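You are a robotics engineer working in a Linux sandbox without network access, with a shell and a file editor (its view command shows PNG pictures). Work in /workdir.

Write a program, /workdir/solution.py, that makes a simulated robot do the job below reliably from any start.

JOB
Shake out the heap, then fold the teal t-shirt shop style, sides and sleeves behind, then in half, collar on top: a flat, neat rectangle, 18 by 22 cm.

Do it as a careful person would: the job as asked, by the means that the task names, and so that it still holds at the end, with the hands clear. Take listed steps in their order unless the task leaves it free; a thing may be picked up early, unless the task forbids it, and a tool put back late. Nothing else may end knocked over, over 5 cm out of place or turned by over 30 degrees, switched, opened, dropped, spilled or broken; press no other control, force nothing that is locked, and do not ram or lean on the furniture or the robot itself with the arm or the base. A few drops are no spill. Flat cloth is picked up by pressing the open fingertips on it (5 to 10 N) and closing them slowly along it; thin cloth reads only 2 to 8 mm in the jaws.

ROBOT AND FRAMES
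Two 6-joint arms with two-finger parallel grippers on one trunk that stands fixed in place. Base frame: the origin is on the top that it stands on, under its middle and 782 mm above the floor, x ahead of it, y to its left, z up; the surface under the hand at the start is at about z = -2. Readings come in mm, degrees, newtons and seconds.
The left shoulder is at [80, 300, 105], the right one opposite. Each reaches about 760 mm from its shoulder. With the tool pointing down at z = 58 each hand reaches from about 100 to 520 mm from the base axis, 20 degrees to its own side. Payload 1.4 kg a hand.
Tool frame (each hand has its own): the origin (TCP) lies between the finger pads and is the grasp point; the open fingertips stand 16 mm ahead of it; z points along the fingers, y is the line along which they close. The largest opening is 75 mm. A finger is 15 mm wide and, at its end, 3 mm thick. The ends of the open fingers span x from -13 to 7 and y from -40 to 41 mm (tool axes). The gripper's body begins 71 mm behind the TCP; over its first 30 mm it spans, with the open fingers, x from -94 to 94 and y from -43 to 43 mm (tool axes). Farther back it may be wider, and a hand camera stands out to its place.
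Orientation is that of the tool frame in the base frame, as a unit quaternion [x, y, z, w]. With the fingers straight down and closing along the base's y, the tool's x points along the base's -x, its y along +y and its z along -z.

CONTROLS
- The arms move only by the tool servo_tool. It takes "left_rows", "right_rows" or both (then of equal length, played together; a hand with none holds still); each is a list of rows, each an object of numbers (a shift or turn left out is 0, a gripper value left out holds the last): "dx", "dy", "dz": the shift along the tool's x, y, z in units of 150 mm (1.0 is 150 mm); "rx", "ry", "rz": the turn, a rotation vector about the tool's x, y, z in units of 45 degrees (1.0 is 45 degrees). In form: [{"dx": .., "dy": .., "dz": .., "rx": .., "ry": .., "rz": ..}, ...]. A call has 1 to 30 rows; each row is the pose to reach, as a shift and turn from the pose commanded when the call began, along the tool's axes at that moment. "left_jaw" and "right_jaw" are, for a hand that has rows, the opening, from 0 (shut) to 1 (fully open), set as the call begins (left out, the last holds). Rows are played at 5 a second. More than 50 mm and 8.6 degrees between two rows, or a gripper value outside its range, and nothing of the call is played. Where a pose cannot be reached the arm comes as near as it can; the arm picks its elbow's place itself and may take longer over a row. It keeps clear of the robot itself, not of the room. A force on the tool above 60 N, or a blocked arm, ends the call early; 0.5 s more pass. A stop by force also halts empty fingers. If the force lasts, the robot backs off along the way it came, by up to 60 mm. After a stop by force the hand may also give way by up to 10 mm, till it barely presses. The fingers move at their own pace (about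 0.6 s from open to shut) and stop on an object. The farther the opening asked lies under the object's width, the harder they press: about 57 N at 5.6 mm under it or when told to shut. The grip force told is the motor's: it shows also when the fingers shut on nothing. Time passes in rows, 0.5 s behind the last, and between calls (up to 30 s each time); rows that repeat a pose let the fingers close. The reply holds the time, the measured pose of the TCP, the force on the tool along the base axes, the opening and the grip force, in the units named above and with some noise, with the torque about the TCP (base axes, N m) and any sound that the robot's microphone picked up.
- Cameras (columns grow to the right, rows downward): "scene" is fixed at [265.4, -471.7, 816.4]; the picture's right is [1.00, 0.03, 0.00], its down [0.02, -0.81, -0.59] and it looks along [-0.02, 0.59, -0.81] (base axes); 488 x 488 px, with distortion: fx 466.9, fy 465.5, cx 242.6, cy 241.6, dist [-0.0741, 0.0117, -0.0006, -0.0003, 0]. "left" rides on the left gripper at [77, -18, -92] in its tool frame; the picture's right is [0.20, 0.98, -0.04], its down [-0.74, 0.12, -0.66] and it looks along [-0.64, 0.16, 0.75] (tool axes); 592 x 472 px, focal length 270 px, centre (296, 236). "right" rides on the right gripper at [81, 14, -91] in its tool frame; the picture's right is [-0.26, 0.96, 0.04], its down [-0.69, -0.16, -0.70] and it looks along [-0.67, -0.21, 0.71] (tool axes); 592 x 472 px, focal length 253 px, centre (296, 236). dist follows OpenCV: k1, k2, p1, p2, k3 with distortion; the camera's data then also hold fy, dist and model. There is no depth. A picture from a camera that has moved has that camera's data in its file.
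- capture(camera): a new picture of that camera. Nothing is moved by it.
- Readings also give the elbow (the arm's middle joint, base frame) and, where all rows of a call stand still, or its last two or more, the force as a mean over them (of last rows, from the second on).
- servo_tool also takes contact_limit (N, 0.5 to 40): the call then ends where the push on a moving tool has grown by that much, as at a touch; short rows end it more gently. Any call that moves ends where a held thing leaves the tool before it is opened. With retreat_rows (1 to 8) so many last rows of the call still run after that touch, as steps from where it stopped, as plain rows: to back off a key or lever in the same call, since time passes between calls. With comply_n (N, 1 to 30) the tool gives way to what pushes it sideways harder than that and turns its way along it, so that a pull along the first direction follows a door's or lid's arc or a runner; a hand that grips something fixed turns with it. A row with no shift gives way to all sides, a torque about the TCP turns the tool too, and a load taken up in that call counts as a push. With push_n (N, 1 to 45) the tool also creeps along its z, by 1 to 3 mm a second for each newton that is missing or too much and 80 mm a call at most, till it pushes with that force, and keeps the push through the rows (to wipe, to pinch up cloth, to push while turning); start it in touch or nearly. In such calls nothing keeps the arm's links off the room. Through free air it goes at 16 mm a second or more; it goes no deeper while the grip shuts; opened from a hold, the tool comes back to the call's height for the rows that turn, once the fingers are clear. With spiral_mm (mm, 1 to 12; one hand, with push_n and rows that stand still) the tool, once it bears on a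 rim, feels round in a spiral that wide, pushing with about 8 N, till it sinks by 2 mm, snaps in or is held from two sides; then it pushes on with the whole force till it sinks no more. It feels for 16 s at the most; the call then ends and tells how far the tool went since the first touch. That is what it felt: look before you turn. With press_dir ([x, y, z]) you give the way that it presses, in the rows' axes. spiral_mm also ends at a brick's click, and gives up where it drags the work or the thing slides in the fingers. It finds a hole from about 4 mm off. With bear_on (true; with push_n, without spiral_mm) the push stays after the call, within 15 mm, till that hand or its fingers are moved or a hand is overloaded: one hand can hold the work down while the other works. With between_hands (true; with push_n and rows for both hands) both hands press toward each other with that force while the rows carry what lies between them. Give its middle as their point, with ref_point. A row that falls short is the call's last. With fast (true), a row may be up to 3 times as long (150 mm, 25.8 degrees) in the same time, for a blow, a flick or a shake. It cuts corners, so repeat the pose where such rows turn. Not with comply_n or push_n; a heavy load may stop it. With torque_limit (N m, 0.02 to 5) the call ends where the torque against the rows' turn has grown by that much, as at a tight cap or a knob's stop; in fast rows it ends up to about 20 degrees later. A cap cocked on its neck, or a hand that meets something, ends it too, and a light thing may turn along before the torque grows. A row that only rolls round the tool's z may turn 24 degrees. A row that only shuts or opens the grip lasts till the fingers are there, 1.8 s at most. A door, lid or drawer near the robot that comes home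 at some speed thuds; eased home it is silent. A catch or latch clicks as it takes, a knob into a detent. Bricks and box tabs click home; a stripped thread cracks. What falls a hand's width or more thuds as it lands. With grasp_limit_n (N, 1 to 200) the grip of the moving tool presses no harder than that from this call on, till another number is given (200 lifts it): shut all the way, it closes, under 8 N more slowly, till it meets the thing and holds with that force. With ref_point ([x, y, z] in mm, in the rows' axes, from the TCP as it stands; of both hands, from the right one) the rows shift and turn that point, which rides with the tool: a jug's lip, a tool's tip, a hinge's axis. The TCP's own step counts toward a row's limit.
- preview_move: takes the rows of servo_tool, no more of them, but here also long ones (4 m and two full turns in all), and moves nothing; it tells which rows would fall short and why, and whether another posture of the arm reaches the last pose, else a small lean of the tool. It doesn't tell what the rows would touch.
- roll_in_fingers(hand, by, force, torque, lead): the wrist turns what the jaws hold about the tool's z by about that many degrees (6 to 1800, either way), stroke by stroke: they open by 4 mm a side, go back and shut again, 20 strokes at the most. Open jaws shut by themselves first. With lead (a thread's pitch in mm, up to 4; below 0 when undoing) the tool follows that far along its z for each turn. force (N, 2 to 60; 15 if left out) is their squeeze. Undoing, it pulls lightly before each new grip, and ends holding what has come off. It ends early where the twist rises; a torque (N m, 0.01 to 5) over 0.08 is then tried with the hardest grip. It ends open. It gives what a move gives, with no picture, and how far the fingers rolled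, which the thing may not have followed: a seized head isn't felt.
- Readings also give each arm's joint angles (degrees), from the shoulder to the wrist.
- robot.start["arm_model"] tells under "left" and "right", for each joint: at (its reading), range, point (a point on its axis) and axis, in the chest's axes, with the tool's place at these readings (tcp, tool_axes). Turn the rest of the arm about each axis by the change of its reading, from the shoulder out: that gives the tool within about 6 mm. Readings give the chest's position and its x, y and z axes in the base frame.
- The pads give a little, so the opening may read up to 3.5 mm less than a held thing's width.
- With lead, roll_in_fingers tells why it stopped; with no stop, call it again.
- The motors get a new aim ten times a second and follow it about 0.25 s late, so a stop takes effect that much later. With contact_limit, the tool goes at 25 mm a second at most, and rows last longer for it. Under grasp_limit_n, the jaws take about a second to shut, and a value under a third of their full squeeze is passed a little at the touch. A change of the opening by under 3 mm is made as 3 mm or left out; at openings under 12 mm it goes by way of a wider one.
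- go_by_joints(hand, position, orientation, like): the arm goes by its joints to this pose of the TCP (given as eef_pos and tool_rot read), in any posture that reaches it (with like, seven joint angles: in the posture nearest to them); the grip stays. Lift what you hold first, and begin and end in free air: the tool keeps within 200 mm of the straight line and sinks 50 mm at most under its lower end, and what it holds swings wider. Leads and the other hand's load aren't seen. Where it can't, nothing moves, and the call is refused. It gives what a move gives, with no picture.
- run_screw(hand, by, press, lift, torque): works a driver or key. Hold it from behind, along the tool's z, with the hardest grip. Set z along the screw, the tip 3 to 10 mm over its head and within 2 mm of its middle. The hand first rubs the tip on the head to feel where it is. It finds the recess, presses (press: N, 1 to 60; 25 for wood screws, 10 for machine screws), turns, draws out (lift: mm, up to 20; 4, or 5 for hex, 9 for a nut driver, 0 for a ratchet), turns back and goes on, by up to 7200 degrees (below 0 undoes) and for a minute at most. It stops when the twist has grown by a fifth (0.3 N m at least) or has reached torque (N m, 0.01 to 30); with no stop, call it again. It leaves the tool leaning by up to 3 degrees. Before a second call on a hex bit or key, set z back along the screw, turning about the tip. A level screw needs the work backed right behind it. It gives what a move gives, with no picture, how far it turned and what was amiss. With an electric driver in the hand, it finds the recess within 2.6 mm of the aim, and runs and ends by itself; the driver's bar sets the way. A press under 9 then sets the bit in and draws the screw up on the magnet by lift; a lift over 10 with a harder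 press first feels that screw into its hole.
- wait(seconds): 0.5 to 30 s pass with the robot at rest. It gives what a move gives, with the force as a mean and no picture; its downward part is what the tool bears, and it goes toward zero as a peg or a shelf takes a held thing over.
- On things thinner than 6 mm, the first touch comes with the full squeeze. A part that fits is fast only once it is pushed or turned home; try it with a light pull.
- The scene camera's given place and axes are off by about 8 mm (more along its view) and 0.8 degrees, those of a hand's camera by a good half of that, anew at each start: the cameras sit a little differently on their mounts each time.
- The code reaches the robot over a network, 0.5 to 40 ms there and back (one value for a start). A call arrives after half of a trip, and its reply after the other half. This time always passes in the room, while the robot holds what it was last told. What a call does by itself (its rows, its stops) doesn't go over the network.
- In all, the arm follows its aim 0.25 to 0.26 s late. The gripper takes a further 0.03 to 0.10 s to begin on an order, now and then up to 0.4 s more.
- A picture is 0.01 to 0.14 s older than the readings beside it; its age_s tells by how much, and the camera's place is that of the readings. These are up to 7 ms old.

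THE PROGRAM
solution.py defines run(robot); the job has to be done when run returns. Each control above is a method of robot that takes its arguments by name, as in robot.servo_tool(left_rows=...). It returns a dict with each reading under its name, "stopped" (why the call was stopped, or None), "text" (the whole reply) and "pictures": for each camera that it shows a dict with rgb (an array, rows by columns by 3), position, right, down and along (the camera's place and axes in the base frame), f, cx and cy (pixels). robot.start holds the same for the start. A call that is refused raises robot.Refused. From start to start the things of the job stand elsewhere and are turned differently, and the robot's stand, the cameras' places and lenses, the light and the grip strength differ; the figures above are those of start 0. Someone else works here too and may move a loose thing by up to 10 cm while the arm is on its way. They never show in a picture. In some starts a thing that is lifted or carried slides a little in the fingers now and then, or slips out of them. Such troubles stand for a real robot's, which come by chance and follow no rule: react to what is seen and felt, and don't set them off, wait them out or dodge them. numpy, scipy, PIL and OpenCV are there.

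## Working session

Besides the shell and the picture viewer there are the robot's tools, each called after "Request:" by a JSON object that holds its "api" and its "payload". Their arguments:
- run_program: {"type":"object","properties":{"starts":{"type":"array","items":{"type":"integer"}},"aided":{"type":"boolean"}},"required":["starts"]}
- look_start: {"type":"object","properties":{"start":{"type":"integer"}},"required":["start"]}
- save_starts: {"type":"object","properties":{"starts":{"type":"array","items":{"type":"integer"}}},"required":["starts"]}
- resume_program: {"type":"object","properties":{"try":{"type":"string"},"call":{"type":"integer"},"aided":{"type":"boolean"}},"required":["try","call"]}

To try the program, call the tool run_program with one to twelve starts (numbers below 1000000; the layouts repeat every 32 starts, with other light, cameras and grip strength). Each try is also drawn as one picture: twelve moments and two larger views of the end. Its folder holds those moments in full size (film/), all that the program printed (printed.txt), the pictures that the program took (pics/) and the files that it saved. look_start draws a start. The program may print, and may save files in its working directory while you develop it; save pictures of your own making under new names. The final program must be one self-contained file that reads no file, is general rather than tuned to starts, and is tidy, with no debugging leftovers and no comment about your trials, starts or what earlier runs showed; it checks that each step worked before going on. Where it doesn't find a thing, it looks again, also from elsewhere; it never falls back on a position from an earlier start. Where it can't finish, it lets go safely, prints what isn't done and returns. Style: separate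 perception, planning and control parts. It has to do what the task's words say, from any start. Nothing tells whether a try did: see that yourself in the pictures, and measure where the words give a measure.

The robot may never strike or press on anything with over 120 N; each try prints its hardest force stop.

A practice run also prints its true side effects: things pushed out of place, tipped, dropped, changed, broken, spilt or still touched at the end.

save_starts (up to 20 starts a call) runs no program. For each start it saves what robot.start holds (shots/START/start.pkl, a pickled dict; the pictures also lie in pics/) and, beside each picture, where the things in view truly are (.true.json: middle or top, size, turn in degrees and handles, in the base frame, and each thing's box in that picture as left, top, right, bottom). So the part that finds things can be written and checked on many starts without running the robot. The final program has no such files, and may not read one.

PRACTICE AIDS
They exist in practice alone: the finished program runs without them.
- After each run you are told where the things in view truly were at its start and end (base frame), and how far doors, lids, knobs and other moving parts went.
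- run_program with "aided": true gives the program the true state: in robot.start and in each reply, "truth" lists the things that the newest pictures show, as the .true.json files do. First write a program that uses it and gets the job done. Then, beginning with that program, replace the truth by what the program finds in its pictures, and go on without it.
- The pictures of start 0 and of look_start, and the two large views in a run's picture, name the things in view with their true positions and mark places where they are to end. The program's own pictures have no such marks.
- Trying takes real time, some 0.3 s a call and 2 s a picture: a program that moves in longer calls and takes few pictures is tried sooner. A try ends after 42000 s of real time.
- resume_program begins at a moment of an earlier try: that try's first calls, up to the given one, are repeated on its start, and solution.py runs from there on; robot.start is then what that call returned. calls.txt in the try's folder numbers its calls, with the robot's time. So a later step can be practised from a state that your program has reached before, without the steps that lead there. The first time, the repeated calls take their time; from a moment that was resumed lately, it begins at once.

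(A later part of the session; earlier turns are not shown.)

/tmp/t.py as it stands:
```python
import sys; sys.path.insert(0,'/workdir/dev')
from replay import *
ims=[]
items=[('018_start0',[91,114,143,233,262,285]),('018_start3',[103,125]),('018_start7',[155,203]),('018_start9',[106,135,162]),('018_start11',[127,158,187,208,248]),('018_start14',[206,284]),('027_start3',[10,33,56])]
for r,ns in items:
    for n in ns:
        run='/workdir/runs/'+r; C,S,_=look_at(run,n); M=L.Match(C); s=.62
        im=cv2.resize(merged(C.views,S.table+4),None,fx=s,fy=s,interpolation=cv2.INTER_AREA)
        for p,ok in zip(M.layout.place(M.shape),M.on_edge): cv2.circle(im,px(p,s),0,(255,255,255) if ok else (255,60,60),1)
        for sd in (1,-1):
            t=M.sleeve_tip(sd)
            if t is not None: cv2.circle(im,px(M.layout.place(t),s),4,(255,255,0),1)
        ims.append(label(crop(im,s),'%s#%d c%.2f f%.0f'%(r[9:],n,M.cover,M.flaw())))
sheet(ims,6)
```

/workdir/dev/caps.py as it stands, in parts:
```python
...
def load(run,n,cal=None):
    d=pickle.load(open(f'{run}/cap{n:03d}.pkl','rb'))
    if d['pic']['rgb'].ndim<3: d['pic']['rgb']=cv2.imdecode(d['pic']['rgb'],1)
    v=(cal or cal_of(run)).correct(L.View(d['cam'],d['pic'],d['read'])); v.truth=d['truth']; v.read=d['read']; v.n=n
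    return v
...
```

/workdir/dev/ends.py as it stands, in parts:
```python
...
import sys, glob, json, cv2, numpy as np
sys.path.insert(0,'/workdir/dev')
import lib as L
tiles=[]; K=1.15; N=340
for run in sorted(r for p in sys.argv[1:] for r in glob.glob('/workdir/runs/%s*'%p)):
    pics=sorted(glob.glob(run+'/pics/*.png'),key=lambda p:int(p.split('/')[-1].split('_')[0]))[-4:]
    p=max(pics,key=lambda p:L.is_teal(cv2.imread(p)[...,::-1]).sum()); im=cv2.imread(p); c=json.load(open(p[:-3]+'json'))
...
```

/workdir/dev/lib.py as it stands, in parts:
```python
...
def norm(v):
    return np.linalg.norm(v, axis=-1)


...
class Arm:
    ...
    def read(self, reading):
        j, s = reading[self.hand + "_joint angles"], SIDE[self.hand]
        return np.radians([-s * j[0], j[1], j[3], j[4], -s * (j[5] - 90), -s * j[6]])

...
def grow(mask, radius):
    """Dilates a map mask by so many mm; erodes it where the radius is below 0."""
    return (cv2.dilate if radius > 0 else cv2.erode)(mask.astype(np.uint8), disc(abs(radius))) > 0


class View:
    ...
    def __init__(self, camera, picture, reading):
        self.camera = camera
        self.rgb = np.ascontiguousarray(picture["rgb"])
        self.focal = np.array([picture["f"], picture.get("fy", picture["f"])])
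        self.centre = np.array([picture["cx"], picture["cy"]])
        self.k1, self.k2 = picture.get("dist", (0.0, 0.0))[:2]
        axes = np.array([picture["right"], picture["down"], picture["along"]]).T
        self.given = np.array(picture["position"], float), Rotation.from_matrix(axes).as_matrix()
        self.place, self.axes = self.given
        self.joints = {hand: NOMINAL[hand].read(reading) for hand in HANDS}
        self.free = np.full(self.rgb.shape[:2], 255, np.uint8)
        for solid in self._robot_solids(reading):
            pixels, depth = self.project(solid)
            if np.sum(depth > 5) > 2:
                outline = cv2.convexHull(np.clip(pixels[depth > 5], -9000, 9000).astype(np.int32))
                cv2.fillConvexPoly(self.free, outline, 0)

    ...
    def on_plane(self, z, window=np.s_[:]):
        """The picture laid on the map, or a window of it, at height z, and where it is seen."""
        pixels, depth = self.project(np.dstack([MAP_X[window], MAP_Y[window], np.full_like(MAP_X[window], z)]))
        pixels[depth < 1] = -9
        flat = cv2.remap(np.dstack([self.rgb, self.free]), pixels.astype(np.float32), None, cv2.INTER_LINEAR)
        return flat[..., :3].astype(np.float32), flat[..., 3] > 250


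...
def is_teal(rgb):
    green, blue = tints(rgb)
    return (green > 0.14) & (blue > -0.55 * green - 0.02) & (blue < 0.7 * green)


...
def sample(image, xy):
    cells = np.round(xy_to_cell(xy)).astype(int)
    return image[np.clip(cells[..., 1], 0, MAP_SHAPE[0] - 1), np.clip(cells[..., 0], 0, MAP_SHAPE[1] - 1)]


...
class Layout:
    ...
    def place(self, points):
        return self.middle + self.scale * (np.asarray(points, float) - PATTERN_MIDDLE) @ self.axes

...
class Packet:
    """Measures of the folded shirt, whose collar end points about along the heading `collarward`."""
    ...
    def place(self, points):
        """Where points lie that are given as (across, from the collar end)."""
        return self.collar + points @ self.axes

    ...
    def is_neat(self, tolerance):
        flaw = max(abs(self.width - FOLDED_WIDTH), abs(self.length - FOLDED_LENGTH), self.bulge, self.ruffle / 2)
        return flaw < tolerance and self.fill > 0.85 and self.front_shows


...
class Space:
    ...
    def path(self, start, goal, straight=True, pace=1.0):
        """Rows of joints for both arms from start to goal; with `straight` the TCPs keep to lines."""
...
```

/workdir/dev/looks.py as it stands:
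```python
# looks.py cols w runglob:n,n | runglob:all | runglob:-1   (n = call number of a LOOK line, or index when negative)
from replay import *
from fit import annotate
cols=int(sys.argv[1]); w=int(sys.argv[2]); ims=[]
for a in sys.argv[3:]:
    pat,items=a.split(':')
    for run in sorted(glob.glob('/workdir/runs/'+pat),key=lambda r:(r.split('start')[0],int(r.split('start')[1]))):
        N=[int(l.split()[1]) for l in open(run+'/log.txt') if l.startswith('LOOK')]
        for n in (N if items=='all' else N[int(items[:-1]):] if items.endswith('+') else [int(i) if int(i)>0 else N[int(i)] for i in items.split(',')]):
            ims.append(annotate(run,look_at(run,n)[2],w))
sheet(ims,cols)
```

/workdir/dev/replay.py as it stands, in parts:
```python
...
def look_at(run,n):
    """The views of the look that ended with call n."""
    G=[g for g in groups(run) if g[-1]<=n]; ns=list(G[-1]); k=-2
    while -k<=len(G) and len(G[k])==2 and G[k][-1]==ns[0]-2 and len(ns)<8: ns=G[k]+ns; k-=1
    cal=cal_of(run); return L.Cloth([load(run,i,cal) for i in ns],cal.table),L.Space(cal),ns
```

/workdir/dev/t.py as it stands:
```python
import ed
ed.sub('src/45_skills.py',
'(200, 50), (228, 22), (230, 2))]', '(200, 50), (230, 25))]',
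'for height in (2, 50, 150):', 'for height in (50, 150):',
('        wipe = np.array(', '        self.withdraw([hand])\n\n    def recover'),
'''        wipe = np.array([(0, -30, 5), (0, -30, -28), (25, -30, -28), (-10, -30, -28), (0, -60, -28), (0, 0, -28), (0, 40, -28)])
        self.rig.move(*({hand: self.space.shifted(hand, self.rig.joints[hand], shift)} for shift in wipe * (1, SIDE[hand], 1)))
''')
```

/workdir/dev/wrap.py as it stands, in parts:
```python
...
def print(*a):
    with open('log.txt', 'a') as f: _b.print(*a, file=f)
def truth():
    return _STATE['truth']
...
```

View /workdir/view/m.jpg

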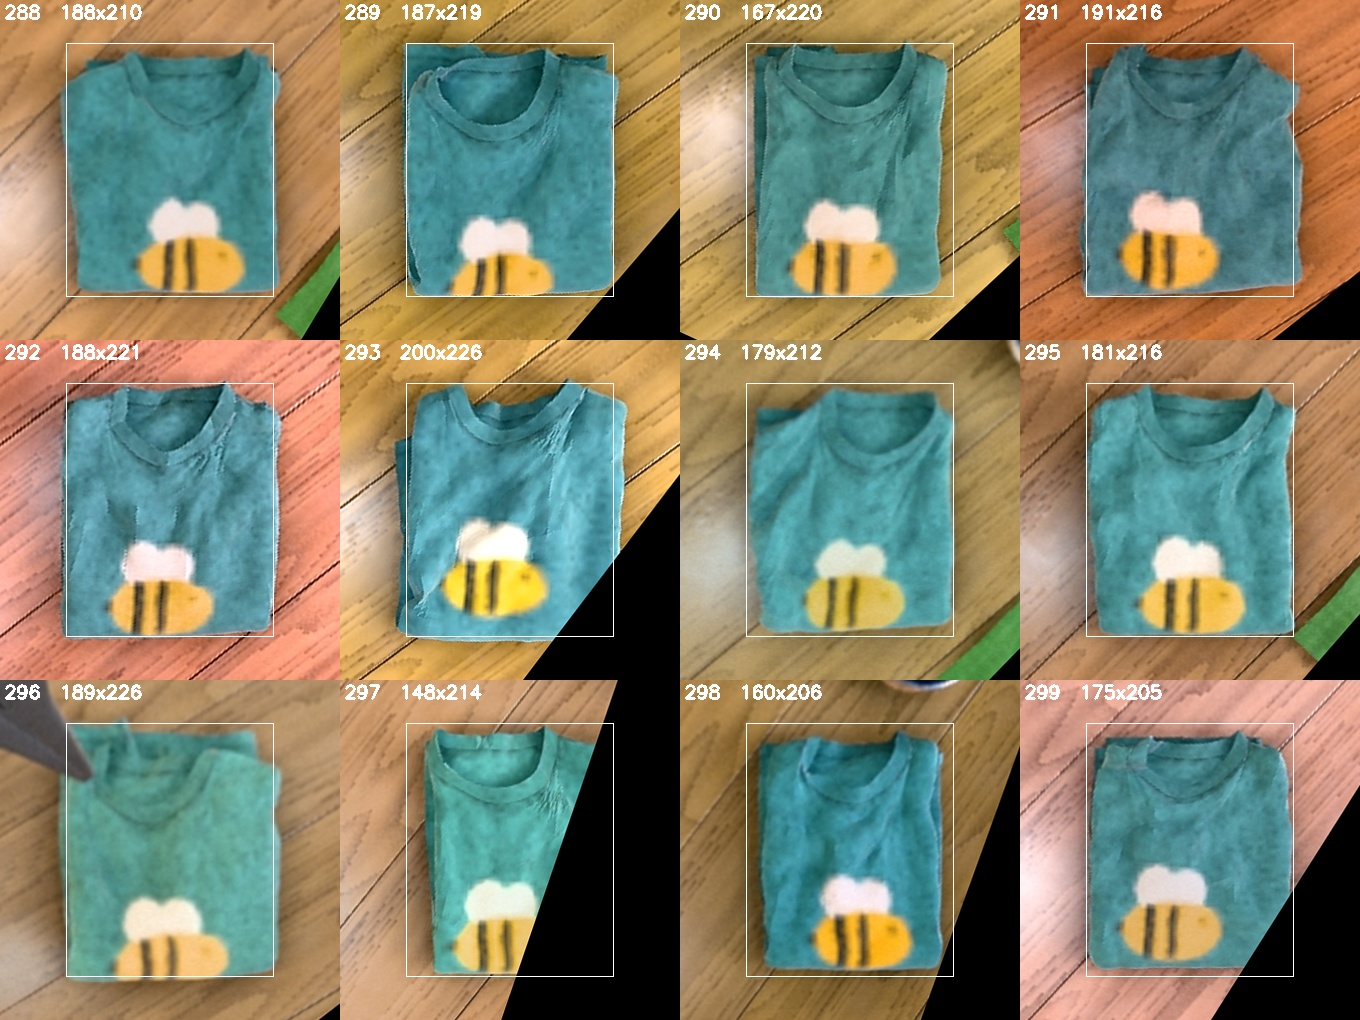

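Request:
{"api": "run_program", "payload": {"starts": [300,301,302,303,304,305,306,307,308,309]}}

```text
start 300: the program ran to its end; ended at 942 s after 613 calls; force stops 0; side effects: none; picture: runs/055_start300/film.png
truly, at the start (base frame, mm): teal t-shirt middle [309.0, 220.0, 25.0], its own corners (two of the hem, then the upper outer ends) [[345.0, 162.0, -2.0], [339.0, 206.0, 15.0], [397.0, 235.0, -3.0], [229.0, 154.0, -3.0]], the middle of its top edge [340.0, 314.0, 3.0], 20% lying open; green napkin middle [542.0, -290.0, -3.0], its own corners [[666.0, -434.0, -3.0], [687.0, -175.0, -3.0], [425.0, -151.0, -3.0], [404.0, -410.0, -3.0]], 100% lying open; lemon half middle [773.0, -217.0, 13.0], turned 133.0 degrees; wind-up lantern middle [786.0, -384.0, 71.0], turned 118.0 degrees; bean bowl middle [704.0, 41.0, 22.0], turned 86.0 degrees; near right chair middle [580.0, 223.0, -257.0], turned -4.0 degrees
truly, at the end (base frame, mm): teal t-shirt middle [429.0, 29.0, 10.0], its own corners (two of the hem, then the upper outer ends) [[525.0, 123.0, 1.0], [516.0, 74.0, 8.0], [471.0, 72.0, 14.0], [451.0, -28.0, 12.0]], the middle of its top edge [502.0, 95.0, 13.0], 26% lying open; green napkin middle [542.0, -290.0, -3.0], its own corners [[666.0, -434.0, -3.0], [687.0, -175.0, -3.0], [425.0, -151.0, -3.0], [404.0, -410.0, -3.0]], 100% lying open; lantern crank middle [770.0, -353.0, 183.0], turned to 0.0 degrees (shut 0.0, open 360.0); bean bowl middle [704.0, 41.0, 22.0], turned 86.0 degrees
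truly, parts that move: lantern crank turns from 0 (shut) to 360 (open) degrees: 0 at the start, 0 to 0 on the way, 0 at the end; coffee mill crank turns from 0 (shut) to 360 (open) degrees: 0 at the start, 0 to 0 on the way, 0 at the end; coffee mill drawer slides from 0 (shut) to 75 (open) mm: 0 at the start, 0 to 0 on the way, 0 at the end; lantern switch turns from 0 (shut) to 60 (open) degrees: 0 at the start, 0 to 0 on the way, 0 at the end
Setback: the cloth is not in the fingers
Setback: the cloth is not in the fingers
Setback: a move ended early
Setback: the shirt clings to the fingers
The shirt is folded, 187 by 224 mm, with the collar on top.

start 301: the program ran to its end; ended at 479 s after 321 calls; force stops 0; side effects: none; picture: runs/055_start301/film.png
truly, at the start (base frame, mm): teal t-shirt middle [444.0, 301.0, 18.0], its own corners (two of the hem, then the upper outer ends) [[459.0, 311.0, -8.0], [412.0, 357.0, -8.0], [380.0, 383.0, 0.0], [521.0, 332.0, 5.0]], the middle of its top edge [485.0, 375.0, -6.0], 22% lying open; green napkin middle [673.0, -181.0, -9.0], its own corners [[810.0, -315.0, -9.0], [808.0, -54.0, -9.0], [545.0, -52.0, -9.0], [547.0, -312.0, -9.0]], 100% lying open
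truly, at the end (base frame, mm): teal t-shirt middle [373.0, 105.0, 3.0], its own corners (two of the hem, then the upper outer ends) [[444.0, 198.0, 11.0], [469.0, 171.0, 2.0], [372.0, 91.0, 4.0], [312.0, 135.0, 0.0]], the middle of its top edge [436.0, 176.0, 11.0], 26% lying open; green napkin middle [673.0, -181.0, -9.0], its own corners [[810.0, -315.0, -9.0], [808.0, -54.0, -8.0], [545.0, -52.0, -9.0], [547.0, -312.0, -8.0]], 100% lying open
truly, parts that move: lantern crank turns from 0 (shut) to 360 (open) degrees: 0 at the start, 0 to 0 on the way, 0 at the end; coffee mill crank turns from 0 (shut) to 360 (open) degrees: 0 at the start, 0 to 0 on the way, 0 at the end; lantern switch turns from 0 (shut) to 60 (open) degrees: 0 at the start, 0 to 0 on the way, 0 at the end
The shirt is folded, 187 by 215 mm, with the collar on top.

start 302: the program ran to its end; ended at 389 s after 265 calls; force stops 0; side effects: none; picture: runs/055_start302/film.png
truly, at the start (base frame, mm): teal t-shirt middle [335.0, 335.0, 28.0], its own corners (two of the hem, then the upper outer ends) [[372.0, 317.0, 1.0], [373.0, 384.0, 1.0], [363.0, 411.0, 13.0], [341.0, 251.0, 1.0]], the middle of its top edge [389.0, 414.0, 2.0], 21% lying open; green napkin middle [621.0, -149.0, 0.0], its own corners [[757.0, -284.0, 0.0], [756.0, -23.0, 0.0], [493.0, -21.0, 0.0], [494.0, -281.0, 0.0]], 100% lying open; bean bowl middle [775.0, 125.0, 25.0], turned 67.0 degrees
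truly, at the end (base frame, mm): teal t-shirt middle [405.0, 99.0, 13.0], its own corners (two of the hem, then the upper outer ends) [[462.0, 188.0, 11.0], [463.0, 174.0, 10.0], [425.0, 97.0, 10.0], [381.0, 71.0, 16.0]], the middle of its top edge [453.0, 198.0, 14.0], 24% lying open; green napkin middle [621.0, -149.0, 0.0], its own corners [[757.0, -284.0, 0.0], [756.0, -23.0, 0.0], [493.0, -21.0, 0.0], [494.0, -281.0, 0.0]], 100% lying open
truly, parts that move: coffee mill crank turns from 0 (shut) to 360 (open) degrees: -0 at the start, -0 to -0 on the way, -0 at the end; coffee mill drawer slides from 0 (shut) to 75 (open) mm: 0 at the start, 0 to 0 on the way, 0 at the end; lantern crank turns from 0 (shut) to 360 (open) degrees: 0 at the start, 0 to 0 on the way, 0 at the end
The shirt is folded, 178 by 214 mm, with the collar on top.

start 303: the program ran to its end; ended at 477 s after 354 calls; force stops 0; side effects: none; picture: runs/055_start303/film.png
truly, at the start (base frame, mm): teal t-shirt middle [376.0, 271.0, 25.0], its own corners (two of the hem, then the upper outer ends) [[432.0, 261.0, 0.0], [399.0, 337.0, 1.0], [369.0, 369.0, 0.0], [428.0, 195.0, 0.0]], the middle of its top edge [274.0, 293.0, 7.0], 20% lying open; green napkin middle [566.0, -237.0, -1.0], its own corners [[684.0, -387.0, -1.0], [716.0, -129.0, 0.0], [455.0, -93.0, -1.0], [424.0, -352.0, 0.0]], 100% lying open; wind-up lantern middle [765.0, -391.0, 74.0], turned 176.0 degrees; lantern switch middle [770.0, -320.0, 31.0], turned to 0.0 degrees (shut 0.0, open 60.0); lemon half middle [793.0, -177.0, 15.0], turned 79.0 degrees
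truly, at the end (base frame, mm): teal t-shirt middle [443.0, 45.0, 11.0], its own corners (two of the hem, then the upper outer ends) [[534.0, 97.0, 18.0], [538.0, 73.0, 9.0], [516.0, -4.0, 5.0], [414.0, 80.0, 8.0]], the middle of its top edge [524.0, 103.0, 20.0], 25% lying open; green napkin middle [566.0, -237.0, -1.0], its own corners [[684.0, -387.0, -1.0], [716.0, -129.0, 0.0], [456.0, -94.0, -1.0], [424.0, -352.0, 0.0]], 100% lying open; lantern crank middle [729.0, -388.0, 185.0], turned to 0.0 degrees (shut 0.0, open 360.0)
truly, parts that move: lantern switch turns from 0 (shut) to 60 (open) degrees: 0 at the start, 0 to 0 on the way, 0 at the end; lantern crank turns from 0 (shut) to 360 (open) degrees: 0 at the start, 0 to 0 on the way, 0 at the end; coffee mill crank turns from 0 (shut) to 360 (open) degrees: 0 at the start, 0 to 0 on the way, 0 at the end
The shirt is folded, 179 by 214 mm, with the collar on top.

start 304: the program ran to its end; ended at 875 s after 684 calls; force stops 0; side effects: none; picture: runs/055_start304/film.png
truly, at the start (base frame, mm): teal t-shirt middle [391.0, 320.0, 18.0], its own corners (two of the hem, then the upper outer ends) [[447.0, 363.0, -5.0], [380.0, 388.0, -6.0], [326.0, 388.0, -6.0], [477.0, 315.0, -6.0]], the middle of its top edge [312.0, 270.0, -2.0], 22% lying open; green napkin middle [634.0, -139.0, -7.0], its own corners [[778.0, -265.0, -7.0], [762.0, -5.0, -6.0], [499.0, -18.0, -7.0], [516.0, -278.0, -6.0]], 100% lying open; bean bowl middle [743.0, 243.0, 19.0], turned 57.0 degrees
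truly, at the end (base frame, mm): teal t-shirt middle [380.0, 103.0, 5.0], its own corners (two of the hem, then the upper outer ends) [[441.0, 211.0, 14.0], [465.0, 174.0, 10.0], [343.0, 151.0, 8.0], [414.0, 63.0, 2.0]], the middle of its top edge [441.0, 184.0, 10.0], 26% lying open
truly, parts that move: lantern switch turns from 0 (shut) to 60 (open) degrees: 0 at the start, 0 to 0 on the way, 0 at the end; coffee mill crank turns from 0 (shut) to 360 (open) degrees: 0 at the start, 0 to 0 on the way, 0 at the end; lantern crank turns from 0 (shut) to 360 (open) degrees: 0 at the start, 0 to 0 on the way, 0 at the end
The shirt is folded, 172 by 217 mm, with the collar on top.

start 305: the program ran to its end; ended at 328 s after 254 calls; force stops 0; side effects: none; picture: runs/055_start305/film.png
truly, at the start (base frame, mm): teal t-shirt middle [259.0, 299.0, 20.0], its own corners (two of the hem, then the upper outer ends) [[288.0, 362.0, 9.0], [217.0, 342.0, -7.0], [157.0, 276.0, -7.0], [305.0, 383.0, -7.0]], the middle of its top edge [244.0, 206.0, 4.0], 20% lying open; green napkin middle [474.0, -249.0, -7.0], its own corners [[603.0, -390.0, -7.0], [617.0, -130.0, -7.0], [354.0, -113.0, -7.0], [340.0, -372.0, -7.0]], 100% lying open; bean bowl middle [644.0, 130.0, 18.0], turned 130.0 degrees; lemon half middle [693.0, -180.0, 8.0], turned 55.0 degrees; lantern crank middle [746.0, -423.0, 178.0], turned to 0.0 degrees (shut 0.0, open 360.0); lantern switch middle [788.0, -356.0, 24.0], turned to 0.0 degrees (shut 0.0, open 60.0); wind-up lantern middle [781.0, -426.0, 67.0], turned 174.0 degrees; near right chair middle [500.0, 264.0, -261.0], turned -2.0 degrees
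truly, at the end (base frame, mm): teal t-shirt middle [477.0, 70.0, 5.0], its own corners (two of the hem, then the upper outer ends) [[539.0, 165.0, 11.0], [546.0, 125.0, 3.0], [445.0, 122.0, 5.0], [517.0, 45.0, 1.0]], the middle of its top edge [553.0, 147.0, 3.0], 25% lying open; green napkin middle [474.0, -249.0, -7.0], its own corners [[603.0, -390.0, -7.0], [617.0, -130.0, -7.0], [354.0, -113.0, -7.0], [340.0, -373.0, -7.0]], 100% lying open; bean bowl middle [644.0, 130.0, 18.0], turned 130.0 degrees; lantern crank middle [746.0, -423.0, 178.0], turned to 0.0 degrees (shut 0.0, open 360.0); lemon half middle [693.0, -180.0, 8.0], turned 55.0 degrees
truly, parts that move: lantern crank turns from 0 (shut) to 360 (open) degrees: 0 at the start, 0 to 0 on the way, 0 at the end; lantern switch turns from 0 (shut) to 60 (open) degrees: 0 at the start, 0 to 0 on the way, 0 at the end; coffee mill crank turns from 0 (shut) to 360 (open) degrees: 0 at the start, 0 to 0 on the way, 0 at the end; coffee mill drawer slides from 0 (shut) to 75 (open) mm: 0 at the start, 0 to 0 on the way, 0 at the end
The shirt is folded, 180 by 222 mm, with the collar on top.

start 306: the program ran to its end; ended at 547 s after 351 calls; force stops 0; side effects: none; picture: runs/055_start306/film.png
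truly, at the start (base frame, mm): teal t-shirt middle [296.0, 287.0, 23.0], its own corners (two of the hem, then the upper outer ends) [[268.0, 271.0, -4.0], [299.0, 217.0, -4.0], [346.0, 191.0, 22.0], [241.0, 345.0, -4.0]], the middle of its top edge [302.0, 206.0, 11.0], 20% lying open; green napkin middle [559.0, -227.0, -5.0], its own corners [[696.0, -361.0, -5.0], [694.0, -100.0, -5.0], [431.0, -98.0, -5.0], [433.0, -358.0, -5.0]], 100% lying open; lantern crank middle [751.0, -315.0, 181.0], turned to 0.0 degrees (shut 0.0, open 360.0); wind-up lantern middle [772.0, -344.0, 70.0], turned 126.0 degrees; bean bowl middle [760.0, 115.0, 20.0], turned 43.0 degrees; lemon half middle [786.0, -149.0, 11.0], turned 113.0 degrees; lantern switch middle [829.0, -303.0, 27.0], turned to 0.0 degrees (shut 0.0, open 60.0)
truly, at the end (base frame, mm): teal t-shirt middle [451.0, 102.0, 7.0], its own corners (two of the hem, then the upper outer ends) [[501.0, 209.0, -1.0], [542.0, 129.0, 5.0], [421.0, 136.0, 14.0], [484.0, 100.0, 0.0]], the middle of its top edge [535.0, 181.0, 6.0], 27% lying open; green napkin middle [559.0, -227.0, -5.0], its own corners [[696.0, -361.0, -5.0], [694.0, -100.0, -5.0], [431.0, -98.0, -5.0], [433.0, -358.0, -4.0]], 100% lying open; lantern crank middle [751.0, -315.0, 181.0], turned to 0.0 degrees (shut 0.0, open 360.0)
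truly, parts that move: lantern crank turns from 0 (shut) to 360 (open) degrees: 0 at the start, 0 to 0 on the way, 0 at the end; lantern switch turns from 0 (shut) to 60 (open) degrees: 0 at the start, 0 to 0 on the way, 0 at the end; coffee mill crank turns from 0 (shut) to 360 (open) degrees: -0 at the start, -0 to -0 on the way, -0 at the end; coffee mill drawer slides from 0 (shut) to 75 (open) mm: 0 at the start, 0 to 0 on the way, 0 at the end
The shirt is folded, 193 by 219 mm, with the collar on top.

start 307: the program ran to its end; ended at 352 s after 257 calls; force stops 0; side effects: none; picture: runs/055_start307/film.png
truly, at the start (base frame, mm): teal t-shirt middle [424.0, 221.0, 21.0], its own corners (two of the hem, then the upper outer ends) [[445.0, 171.0, -5.0], [406.0, 292.0, -5.0], [389.0, 333.0, 3.0], [490.0, 135.0, -5.0]], the middle of its top edge [507.0, 284.0, -5.0], 24% lying open; green napkin middle [665.0, -201.0, -6.0], its own corners [[798.0, -338.0, -6.0], [802.0, -78.0, -6.0], [539.0, -70.0, -6.0], [535.0, -330.0, -6.0]], 100% lying open
truly, at the end (base frame, mm): teal t-shirt middle [432.0, 52.0, 7.0], its own corners (two of the hem, then the upper outer ends) [[502.0, 116.0, 4.0], [526.0, 89.0, 7.0], [410.0, 3.0, 3.0], [437.0, 62.0, 13.0]], the middle of its top edge [538.0, 81.0, 8.0], 25% lying open; green napkin middle [665.0, -201.0, -6.0], its own corners [[798.0, -338.0, -6.0], [802.0, -78.0, -6.0], [544.0, -70.0, -6.0], [535.0, -330.0, -6.0]], 100% lying open
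truly, parts that move: coffee mill crank turns from 0 (shut) to 360 (open) degrees: 0 at the start, 0 to 0 on the way, 0 at the end; lantern switch turns from 0 (shut) to 60 (open) degrees: 0 at the start, 0 to 0 on the way, 0 at the end
The shirt is folded, 191 by 223 mm, with the collar on top.

start 308: the program ran to its end; ended at 363 s after 253 calls; force stops 0; side effects: none; picture: runs/055_start308/film.png
truly, at the start (base frame, mm): teal t-shirt middle [268.0, 221.0, 24.0], its own corners (two of the hem, then the upper outer ends) [[260.0, 213.0, 1.0], [325.0, 221.0, 1.0], [346.0, 191.0, 1.0], [180.0, 214.0, 1.0]], the middle of its top edge [340.0, 149.0, 8.0], 25% lying open; green napkin middle [495.0, -265.0, 0.0], its own corners [[621.0, -408.0, 0.0], [639.0, -148.0, 0.0], [377.0, -127.0, 0.0], [359.0, -387.0, 0.0]], 100% lying open; lemon half middle [730.0, -199.0, 16.0], turned 102.0 degrees; wind-up lantern middle [782.0, -369.0, 75.0], turned 169.0 degrees; lantern switch middle [796.0, -300.0, 32.0], turned to 0.0 degrees (shut 0.0, open 60.0); bean bowl middle [681.0, -3.0, 25.0], turned 139.0 degrees; near right chair middle [527.0, 248.0, -253.0], turned -3.0 degrees
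truly, at the end (base frame, mm): teal t-shirt middle [421.0, 17.0, 13.0], its own corners (two of the hem, then the upper outer ends) [[514.0, 98.0, 35.0], [528.0, -2.0, 18.0], [487.0, -28.0, 12.0], [372.0, 104.0, 5.0]], the middle of its top edge [501.0, 75.0, 22.0], 25% lying open; green napkin middle [495.0, -265.0, 0.0], its own corners [[621.0, -408.0, 0.0], [639.0, -148.0, 0.0], [377.0, -127.0, 0.0], [359.0, -387.0, 0.0]], 100% lying open; lantern crank middle [747.0, -362.0, 186.0], turned to 0.0 degrees (shut 0.0, open 360.0); lemon half middle [730.0, -199.0, 16.0], turned 102.0 degrees; bean bowl middle [681.0, -3.0, 25.0], turned 139.0 degrees
truly, parts that move: lantern switch turns from 0 (shut) to 60 (open) degrees: 0 at the start, 0 to 0 on the way, 0 at the end; lantern crank turns from 0 (shut) to 360 (open) degrees: 0 at the start, 0 to 0 on the way, 0 at the end; coffee mill crank turns from 0 (shut) to 360 (open) degrees: -0 at the start, -0 to -0 on the way, -0 at the end; coffee mill drawer slides from 0 (shut) to 75 (open) mm: -0 at the start, -0 to -0 on the way, -0 at the end
The shirt is folded, 194 by 208 mm, with the collar on top.

start 309: the program ran to its end; ended at 395 s after 251 calls; force stops 0; side effects: none; picture: runs/055_start309/film.png
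truly, at the start (base frame, mm): teal t-shirt middle [293.0, 287.0, 22.0], its own corners (two of the hem, then the upper outer ends) [[303.0, 283.0, -3.0], [252.0, 253.0, -3.0], [234.0, 272.0, 6.0], [325.0, 356.0, -4.0]], the middle of its top edge [189.0, 330.0, -2.0], 25% lying open; green napkin middle [536.0, -242.0, -4.0], its own corners [[666.0, -382.0, -4.0], [677.0, -122.0, -4.0], [414.0, -108.0, -4.0], [404.0, -368.0, -4.0]], 100% lying open; lantern switch middle [708.0, -373.0, 28.0], turned to 0.0 degrees (shut 0.0, open 60.0); lantern crank middle [721.0, -451.0, 182.0], turned to 0.0 degrees (shut 0.0, open 360.0); wind-up lantern middle [750.0, -430.0, 71.0], turned -143.0 degrees; bean bowl middle [676.0, 35.0, 21.0], turned 113.0 degrees; lemon half middle [772.0, -169.0, 12.0], turned 130.0 degrees
truly, at the end (base frame, mm): teal t-shirt middle [420.0, 32.0, 8.0], its own corners (two of the hem, then the upper outer ends) [[530.0, 99.0, 12.0], [538.0, 59.0, 12.0], [405.0, -7.0, 10.0], [372.0, 70.0, 5.0]], the middle of its top edge [497.0, 59.0, 15.0], 25% lying open; green napkin middle [536.0, -242.0, -4.0], its own corners [[666.0, -382.0, -4.0], [677.0, -122.0, -4.0], [414.0, -108.0, -4.0], [404.0, -368.0, -4.0]], 100% lying open; lantern crank middle [721.0, -451.0, 182.0], turned to 0.0 degrees (shut 0.0, open 360.0); lantern switch middle [708.0, -373.0, 28.0], turned to 0.0 degrees (shut 0.0, open 60.0); bean bowl middle [676.0, 35.0, 21.0], turned 113.0 degrees
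truly, parts that move: lantern switch turns from 0 (shut) to 60 (open) degrees: 0 at the start, 0 to 0 on the way, 0 at the end; lantern crank turns from 0 (shut) to 360 (open) degrees: 0 at the start, 0 to 0 on the way, 0 at the end; coffee mill crank turns from 0 (shut) to 360 (open) degrees: 0 at the start, 0 to 0 on the way, 0 at the end
The shirt is folded, 171 by 223 mm, with the collar on top.
```

```bash
cd /workdir && rm -f view/m.jpg && python3 dev/ends.py 055
```

```text
(no output)
```

View /workdir/view/m.jpg

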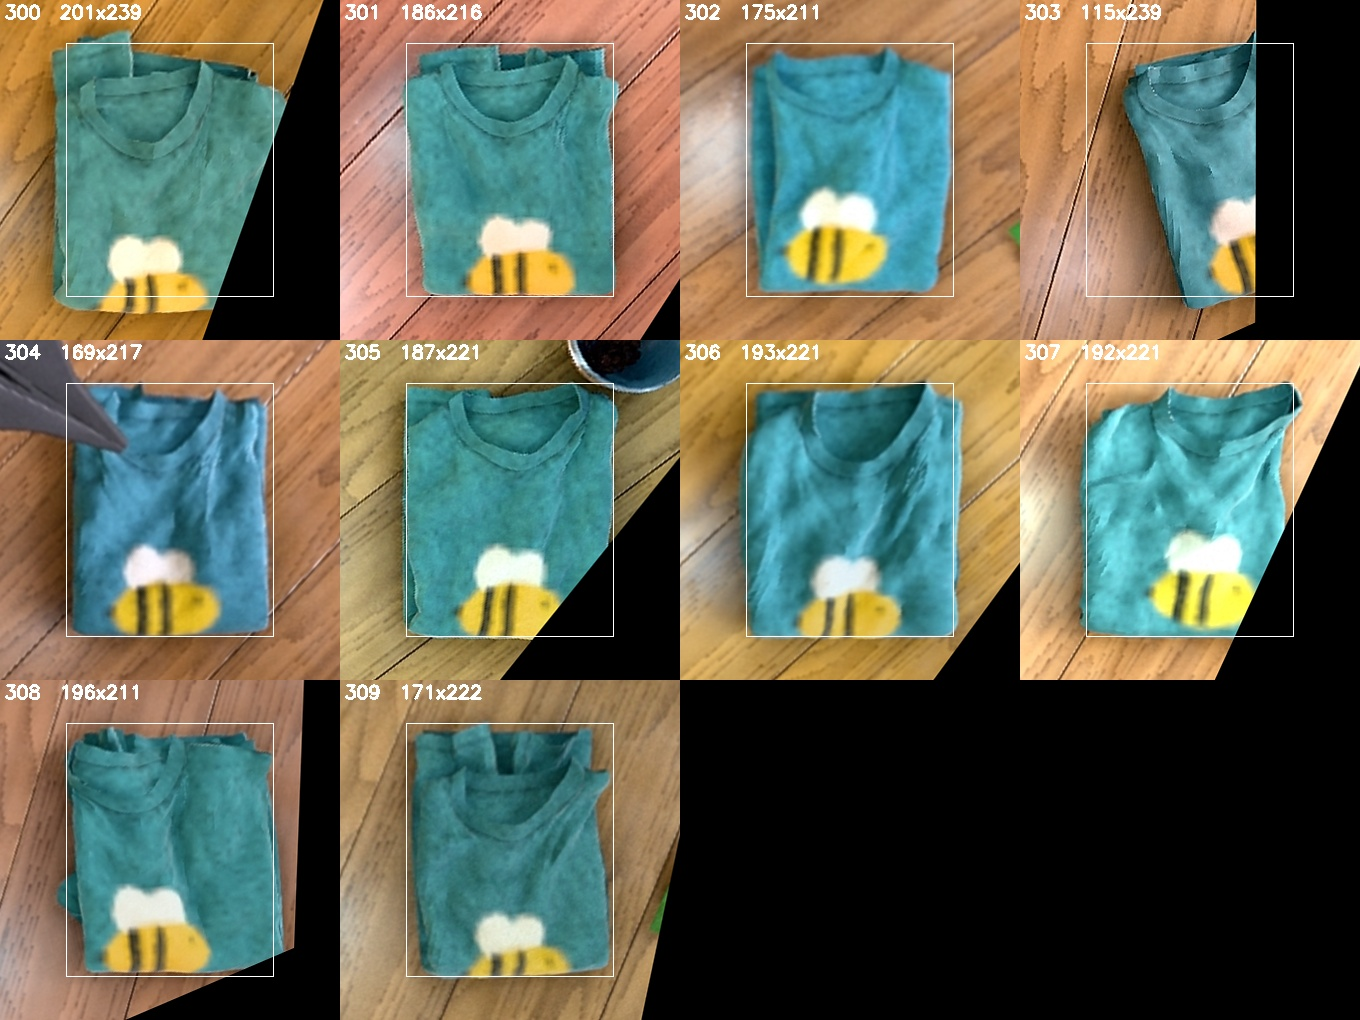

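```bash
cd /workdir && cat > dev/lastlooks.py <<'EOF'
# lastlooks.py count run...: crude top views of the last looks of unaided tries
import sys, glob, json, cv2, numpy as np
sys.path.insert(0,'/workdir/dev')
import lib as L
cnt=int(sys.argv[1]); rows=[]
X,Y=np.meshgrid(np.arange(620,60,-2.5),np.arange(340,-220,-2.5),indexing='ij')
for run in sys.argv[2:]:
    pics=sorted(glob.glob('/workdir/runs/'+run+'/pics/*.png'),key=lambda p:int(p.split('/')[-1].split('_')[0]))
    num=lambda p:int(p.split('/')[-1].split('_')[0]); looks=[]
    for p in pics:
        c=json.load(open(p[:-3]+'json'))
        if c['position'][2]<330 or 'scene' in p: continue
        if not looks or num(p)-num(looks[-1][-1][0])>2: looks.append([])
        looks[-1].append((p,c))
    row=[]
    for look in looks[-cnt:]:
        T=[]
        for p,c in look:
            l=(np.dstack([X,Y,np.full_like(X,5.)])-c['position'])@np.array([c['right'],c['down'],c['along']]).T
            T.append(cv2.remap(cv2.imread(p),(l[...,:2]/np.maximum(l[...,2:],1)*c['f']+[c['cx'],c['cy']]).astype(np.float32),None,cv2.INTER_AREA))
        t=max(T,key=lambda t:L.is_teal(t[...,::-1]).sum()); cv2.putText(t,'%s #%d'%(run[-3:],num(look[0][0])),(3,14),0,0.45,(255,255,255),1); row.append(t)
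    rows.append(np.hstack(row))
cv2.imwrite('/workdir/view/m.jpg',np.vstack(rows))
EOF
rm -f view/m.jpg; python3 dev/lastlooks.py 7 055_start300 055_start307 055_start308 055_start309
```

```text
(no output)
```

View /workdir/view/m.jpg

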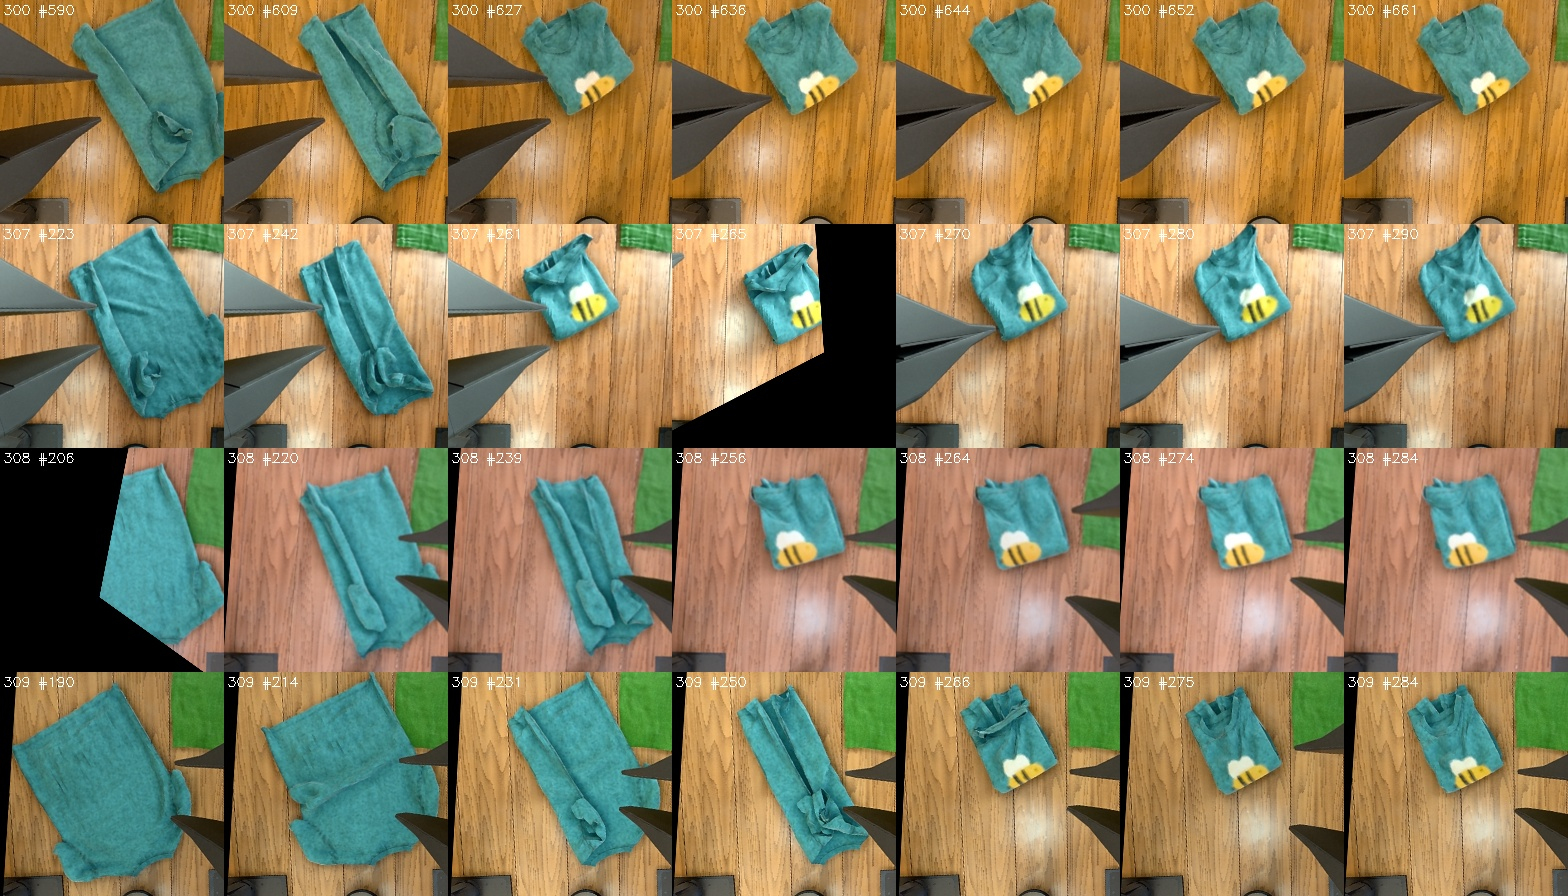

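```bash
cd /workdir && cat dev/replay.py dev/collars.py; grep -c "NOTE packet" runs/04[0-5]_*/log.txt runs/03[5-9]_*/log.txt | awk -F: '{s+=$2; if($2>0)n++} END{print s,n}'
```

```text
from caps import *
def look_at(run,n):
    """The views of the look that ended with call n."""
    G=[g for g in groups(run) if g[-1]<=n]; ns=list(G[-1]); k=-2
    while -k<=len(G) and len(G[k])==2 and G[k][-1]==ns[0]-2 and len(ns)<8: ns=G[k]+ns; k-=1
    cal=cal_of(run); return L.Cloth([load(run,i,cal) for i in ns],cal.table),L.Space(cal),ns
# collars.py NNN... : packet-aligned views after the half fold, with the neck's true setback; saved to dev/collars.pkl
from replay import *
from multiprocessing import Pool
cv2.setNumThreads(1)
def f(a):
    run,n,h,after=a; C,S,_=look_at(run,n); t=C.views[0].truth
    if C.area>0.36*L.PATTERN_AREA: return None
    Y=L.Layout(C.middle,np.radians(h)); u,v=Y.local(C.outline).T; o=np.array([L.midrange(u),v.min()])
    U,V=np.meshgrid(np.arange(-110,110,1.0),np.arange(-20,240,1.0)); P=Y.place(o+np.dstack([U,V])); layers=[]
    for w in C.views:
        p,d=w.project(np.dstack([P,0*U+S.table+22])); layers.append(cv2.remap(np.dstack([w.rgb,w.free]),p.astype(np.float32),None,cv2.INTER_LINEAR))
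    return dict(run=run,n=n,h=h,after=after,layers=layers,neck=Y.local(np.array(t['neck'][:2]))-o,z=t['neck'][2]-S.table,length=np.ptp(v),top=t['top_z']-S.table)
if __name__=='__main__':
    J=[]
    for run in sum((sorted(glob.glob('/workdir/runs/%s_*'%a)) for a in sys.argv[1:]),[]):
        h=plan=None
        for l in open(run+'/log.txt'):
            if l.startswith('MATCH'): h=float(re.search(r',(-?\d+)\) ',l).group(1))
            if l.startswith('PLAN'): prev,plan=plan,l.split()[1][:3]
            if l.startswith('LOOK') and plan in('HAL','BRU','PAT') and (not J or J[-1][0]!=run or J[-1][3]!=plan): J.append((run,int(l.split()[1]),h,plan))
    with Pool(2) as p: R=[r for r in p.map(f,J) if r]
    pickle.dump(R,open('/workdir/dev/collars.pkl','wb')); print(len(R))
    R=sorted((r for r in R if r['after']=='HAL'),key=lambda r:r['neck'][1])
    sheet([label(np.ascontiguousarray(r['layers'][2][...,:3]),'%s#%d %.0f z%.0f'%(r['run'][-3:],r['n'],r['neck'][1],r['z'])) for r in R],8)
139 62
```

```bash
cd /workdir && cat dev/caps.py | head -30; cat > dev/neckset.py <<'EOF'
# neckset.py NNN... : the Cloth of each finished packet, with the heading; saved to dev/neckset.pkl
from replay import *
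from multiprocessing import Pool
cv2.setNumThreads(1)
def f(a):
    run,n,h=a; C,S,_=look_at(run,n)
    if C.area>0.36*L.PATTERN_AREA: return None
    return dict(run=run,n=n,h=h,C=C,neck=np.array(C.views[0].truth['neck']),hem=np.array(C.views[0].truth['own_corners'][:2]))
if __name__=='__main__':
    J={}
    for run in sum((sorted(glob.glob('/workdir/runs/%s_*'%a)) for a in sys.argv[1:]),[]):
        h=plan=None; k=0
        for l in open(run+'/log.txt'):
            if l.startswith('MATCH'): h=float(re.search(r',(-?\d+)\) ',l).group(1))
            if l.startswith('PLAN'): plan=l.split()[1][:3]; k+=plan=='HAL'
            if l.startswith('LOOK') and plan=='PAT' and h is not None: J[run,k]=(run,int(l.split()[1]),h)
    with Pool(2) as p: R=[r for r in p.map(f,list(J.values())) if r]
    pickle.dump(R,open('/workdir/dev/neckset.pkl','wb')); print(len(R))
EOF
cd dev && time python3 neckset.py 032 033 034 035 036 037 038 039 040 041 042 043 044 045
```

```text
import sys,pickle,glob,os,re; sys.path.insert(0,'/workdir/dev')
import numpy as np, cv2
import lib as L
np.set_printoptions(precision=1,suppress=True,linewidth=200)
def cal_of(run):
    c=L.Calibration()
    if os.path.exists(run+'/cal.npy'): c.values=np.load(run+'/cal.npy')
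    return c
def load(run,n,cal=None):
    d=pickle.load(open(f'{run}/cap{n:03d}.pkl','rb'))
    if d['pic']['rgb'].ndim<3: d['pic']['rgb']=cv2.imdecode(d['pic']['rgb'],1)
    v=(cal or cal_of(run)).correct(L.View(d['cam'],d['pic'],d['read'])); v.truth=d['truth']; v.read=d['read']; v.n=n
    return v
def numbers(run): return sorted(int(f[-7:-4]) for f in glob.glob(run+'/cap*.pkl'))
def groups(run):
    g=[]
    for n in numbers(run):
        if g and g[-1][-1]==n-1: g[-1].append(n)
        else: g.append([n])
    return g
def merged(views,z):
    acc=0;w=0
    for v in views:
        rgb,seen=v.on_plane(z)
        d=np.hypot(L.MAP_X-v.place[0],L.MAP_Y-v.place[1])
        k=seen*(1e-3 if v.camera=='scene' else 1)/(100+d)**4*1e9
        acc=acc+rgb*k[...,None]; w=w+k
    return (acc/np.maximum(w,1e-12)[...,None]).astype(np.uint8)
def px(xy,s=1): return tuple(int(round(a)) for a in (L.xy_to_cell(xy)+.5)*s-.5)
def draw_truth(im,t,s=1):
73
real	0m11.962s
user	0m17.924s
sys	0m3.529s
```

```bash
cd /workdir && cat > dev/necktest.py <<'EOF'
from replay import *
from scipy import ndimage
import itertools
R=pickle.load(open('neckset.pkl','rb'))
G=np.dstack(np.meshgrid(np.arange(-110,111,2.),np.arange(-20,150,2.)))
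for r in R:
    P=r['P']=L.Packet(r['C'],np.radians(r['h'])); r['t']=(r['neck'][:2]-P.collar)@P.axes.T; r['g']=[]
    for v in r['C'].views:
        rgb,seen=v.on_plane(r['C'].table+22)
        s=np.dstack(np.gradient(cv2.GaussianBlur(np.log(rgb.mean(-1)+10),(0,0),0.7)))@P.axes.T*L.grow(seen&L.is_teal(rgb),-6)[...,None]
        r['g'].append(L.sample(s,P.place(G))@[1,1j])
def locate(r,c,rad,wid,cut,ell):
    U,V=np.meshgrid(*[np.arange(-80,81,2.)]*2); Z=U/ell+1j*V
    K=np.exp(-0.5*((abs(Z)-rad)/wid)**2)*(V>cut)*np.exp(-2j*np.angle(U/ell**2+1j*V))
    F=sum(g**2/(abs(g)**2+c**2) for g in r['g'])
    S=cv2.filter2D(F.real,-1,K.real,borderType=0)-cv2.filter2D(F.imag,-1,K.imag,borderType=0)
    return G[np.unravel_index(S.argmax(),S.shape)]
T=np.array([r['t'] for r in R]); print('true |u| pct',np.percentile(abs(T[:,0]),[50,75,85,90,95,100]),'v',np.percentile(T[:,1],[0,10,50,75,85,90,95,100]))
out=[]
for a in itertools.product((0.01,0.02,0.04),(40,46,52),(6,10),(0,15),(1,1.15)):
    E=np.array([locate(r,*a) for r in R])-T; b=np.median(E,0); e=L.norm(E-b); out.append((np.minimum(e,30).mean(),a,b,np.percentile(e,[50,80,90,95]),(e>20).sum()))
for o in sorted(out,key=lambda o:o[0])[:8]: print(*o)
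EOF
cd dev && time python3 necktest.py
```

```text
true |u| pct [11.  18.3 23.6 27.7 31.9 50.7] v [  5.2  12.3  20.9  31.8  42.5  65.2  73.7 119.4]
14.328874895926353 (0.04, 46, 10, 0, 1.15) [1.2 3.5] [ 9.9 42.9 55.2 80. ] 23
14.38890515636487 (0.04, 46, 6, 0, 1.15) [0.4 6.4] [10.5 42.9 58.4 80.5] 21
14.589789345641044 (0.04, 52, 10, 0, 1) [0.2 0.2] [10.4 44.1 53.9 73.8] 23
14.59175281485532 (0.02, 52, 10, 0, 1) [0.  4.6] [10.6 46.6 68.1 81.7] 25
14.822782203166406 (0.02, 46, 6, 0, 1.15) [0.8 8.2] [10.3 48.8 67.  85.6] 24
14.920017820601416 (0.04, 52, 6, 0, 1) [0.5 3.3] [12.3 40.8 53.4 70.9] 21
14.953525527783338 (0.02, 52, 6, 0, 1) [0.3 5.3] [11.5 46.6 67.9 87.1] 24
15.08789845850645 (0.02, 52, 10, 15, 1.15) [ 1.4 -4.5] [ 9.8 43.8 73.6 93.1] 24
real	1m0.517s
user	0m58.072s
sys	0m2.752s
```

```bash
cd /workdir/dev && python3 - <<'EOF'
s=open('necktest.py').read()
s=s[:s.index("T=np.array([r['t']")]+'''
R=[r for r in R if r['P'].is_neat(24) and r['P'].ruffle<32]
for r in R:
    r['ims']=[L.sample(v.on_plane(r['C'].table+22)[0],r['P'].place(G)).astype(np.uint8) for v in r['C'].views]
    r['meas']=(r['P'].width,r['P'].length,r['P'].bulge,r['P'].ruffle); del r['C'],r['P']
pickle.dump(R,open('neckset2.pkl','wb')); print(len(R))
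a=(0.04,46,10,0,1.15); tiles=[]
for r in sorted(R,key=lambda r:-L.norm(locate(r,*a)-r['t']))[:20]:
    im=cv2.resize(max(r['ims'],key=lambda i:L.is_teal(i).sum()),None,fx=2.5,fy=2.5,interpolation=cv2.INTER_CUBIC)[...,::-1].copy()
    for p,c in ((r['t'],(0,255,0)),(locate(r,*a),(0,0,255))): cv2.circle(im,tuple(((p+[111,21])*1.25).astype(int).tolist()),3,c,-1)
    cv2.putText(im,r['run'][-12:].replace('_start','/'),(3,205),0,0.4,(255,255,255),1); tiles.append(im)
cv2.imwrite('/workdir/view/m.jpg',np.vstack([np.hstack(tiles[i:i+5]) for i in range(0,20,5)]))
'''
exec(s)
EOF
```

```text
56
```

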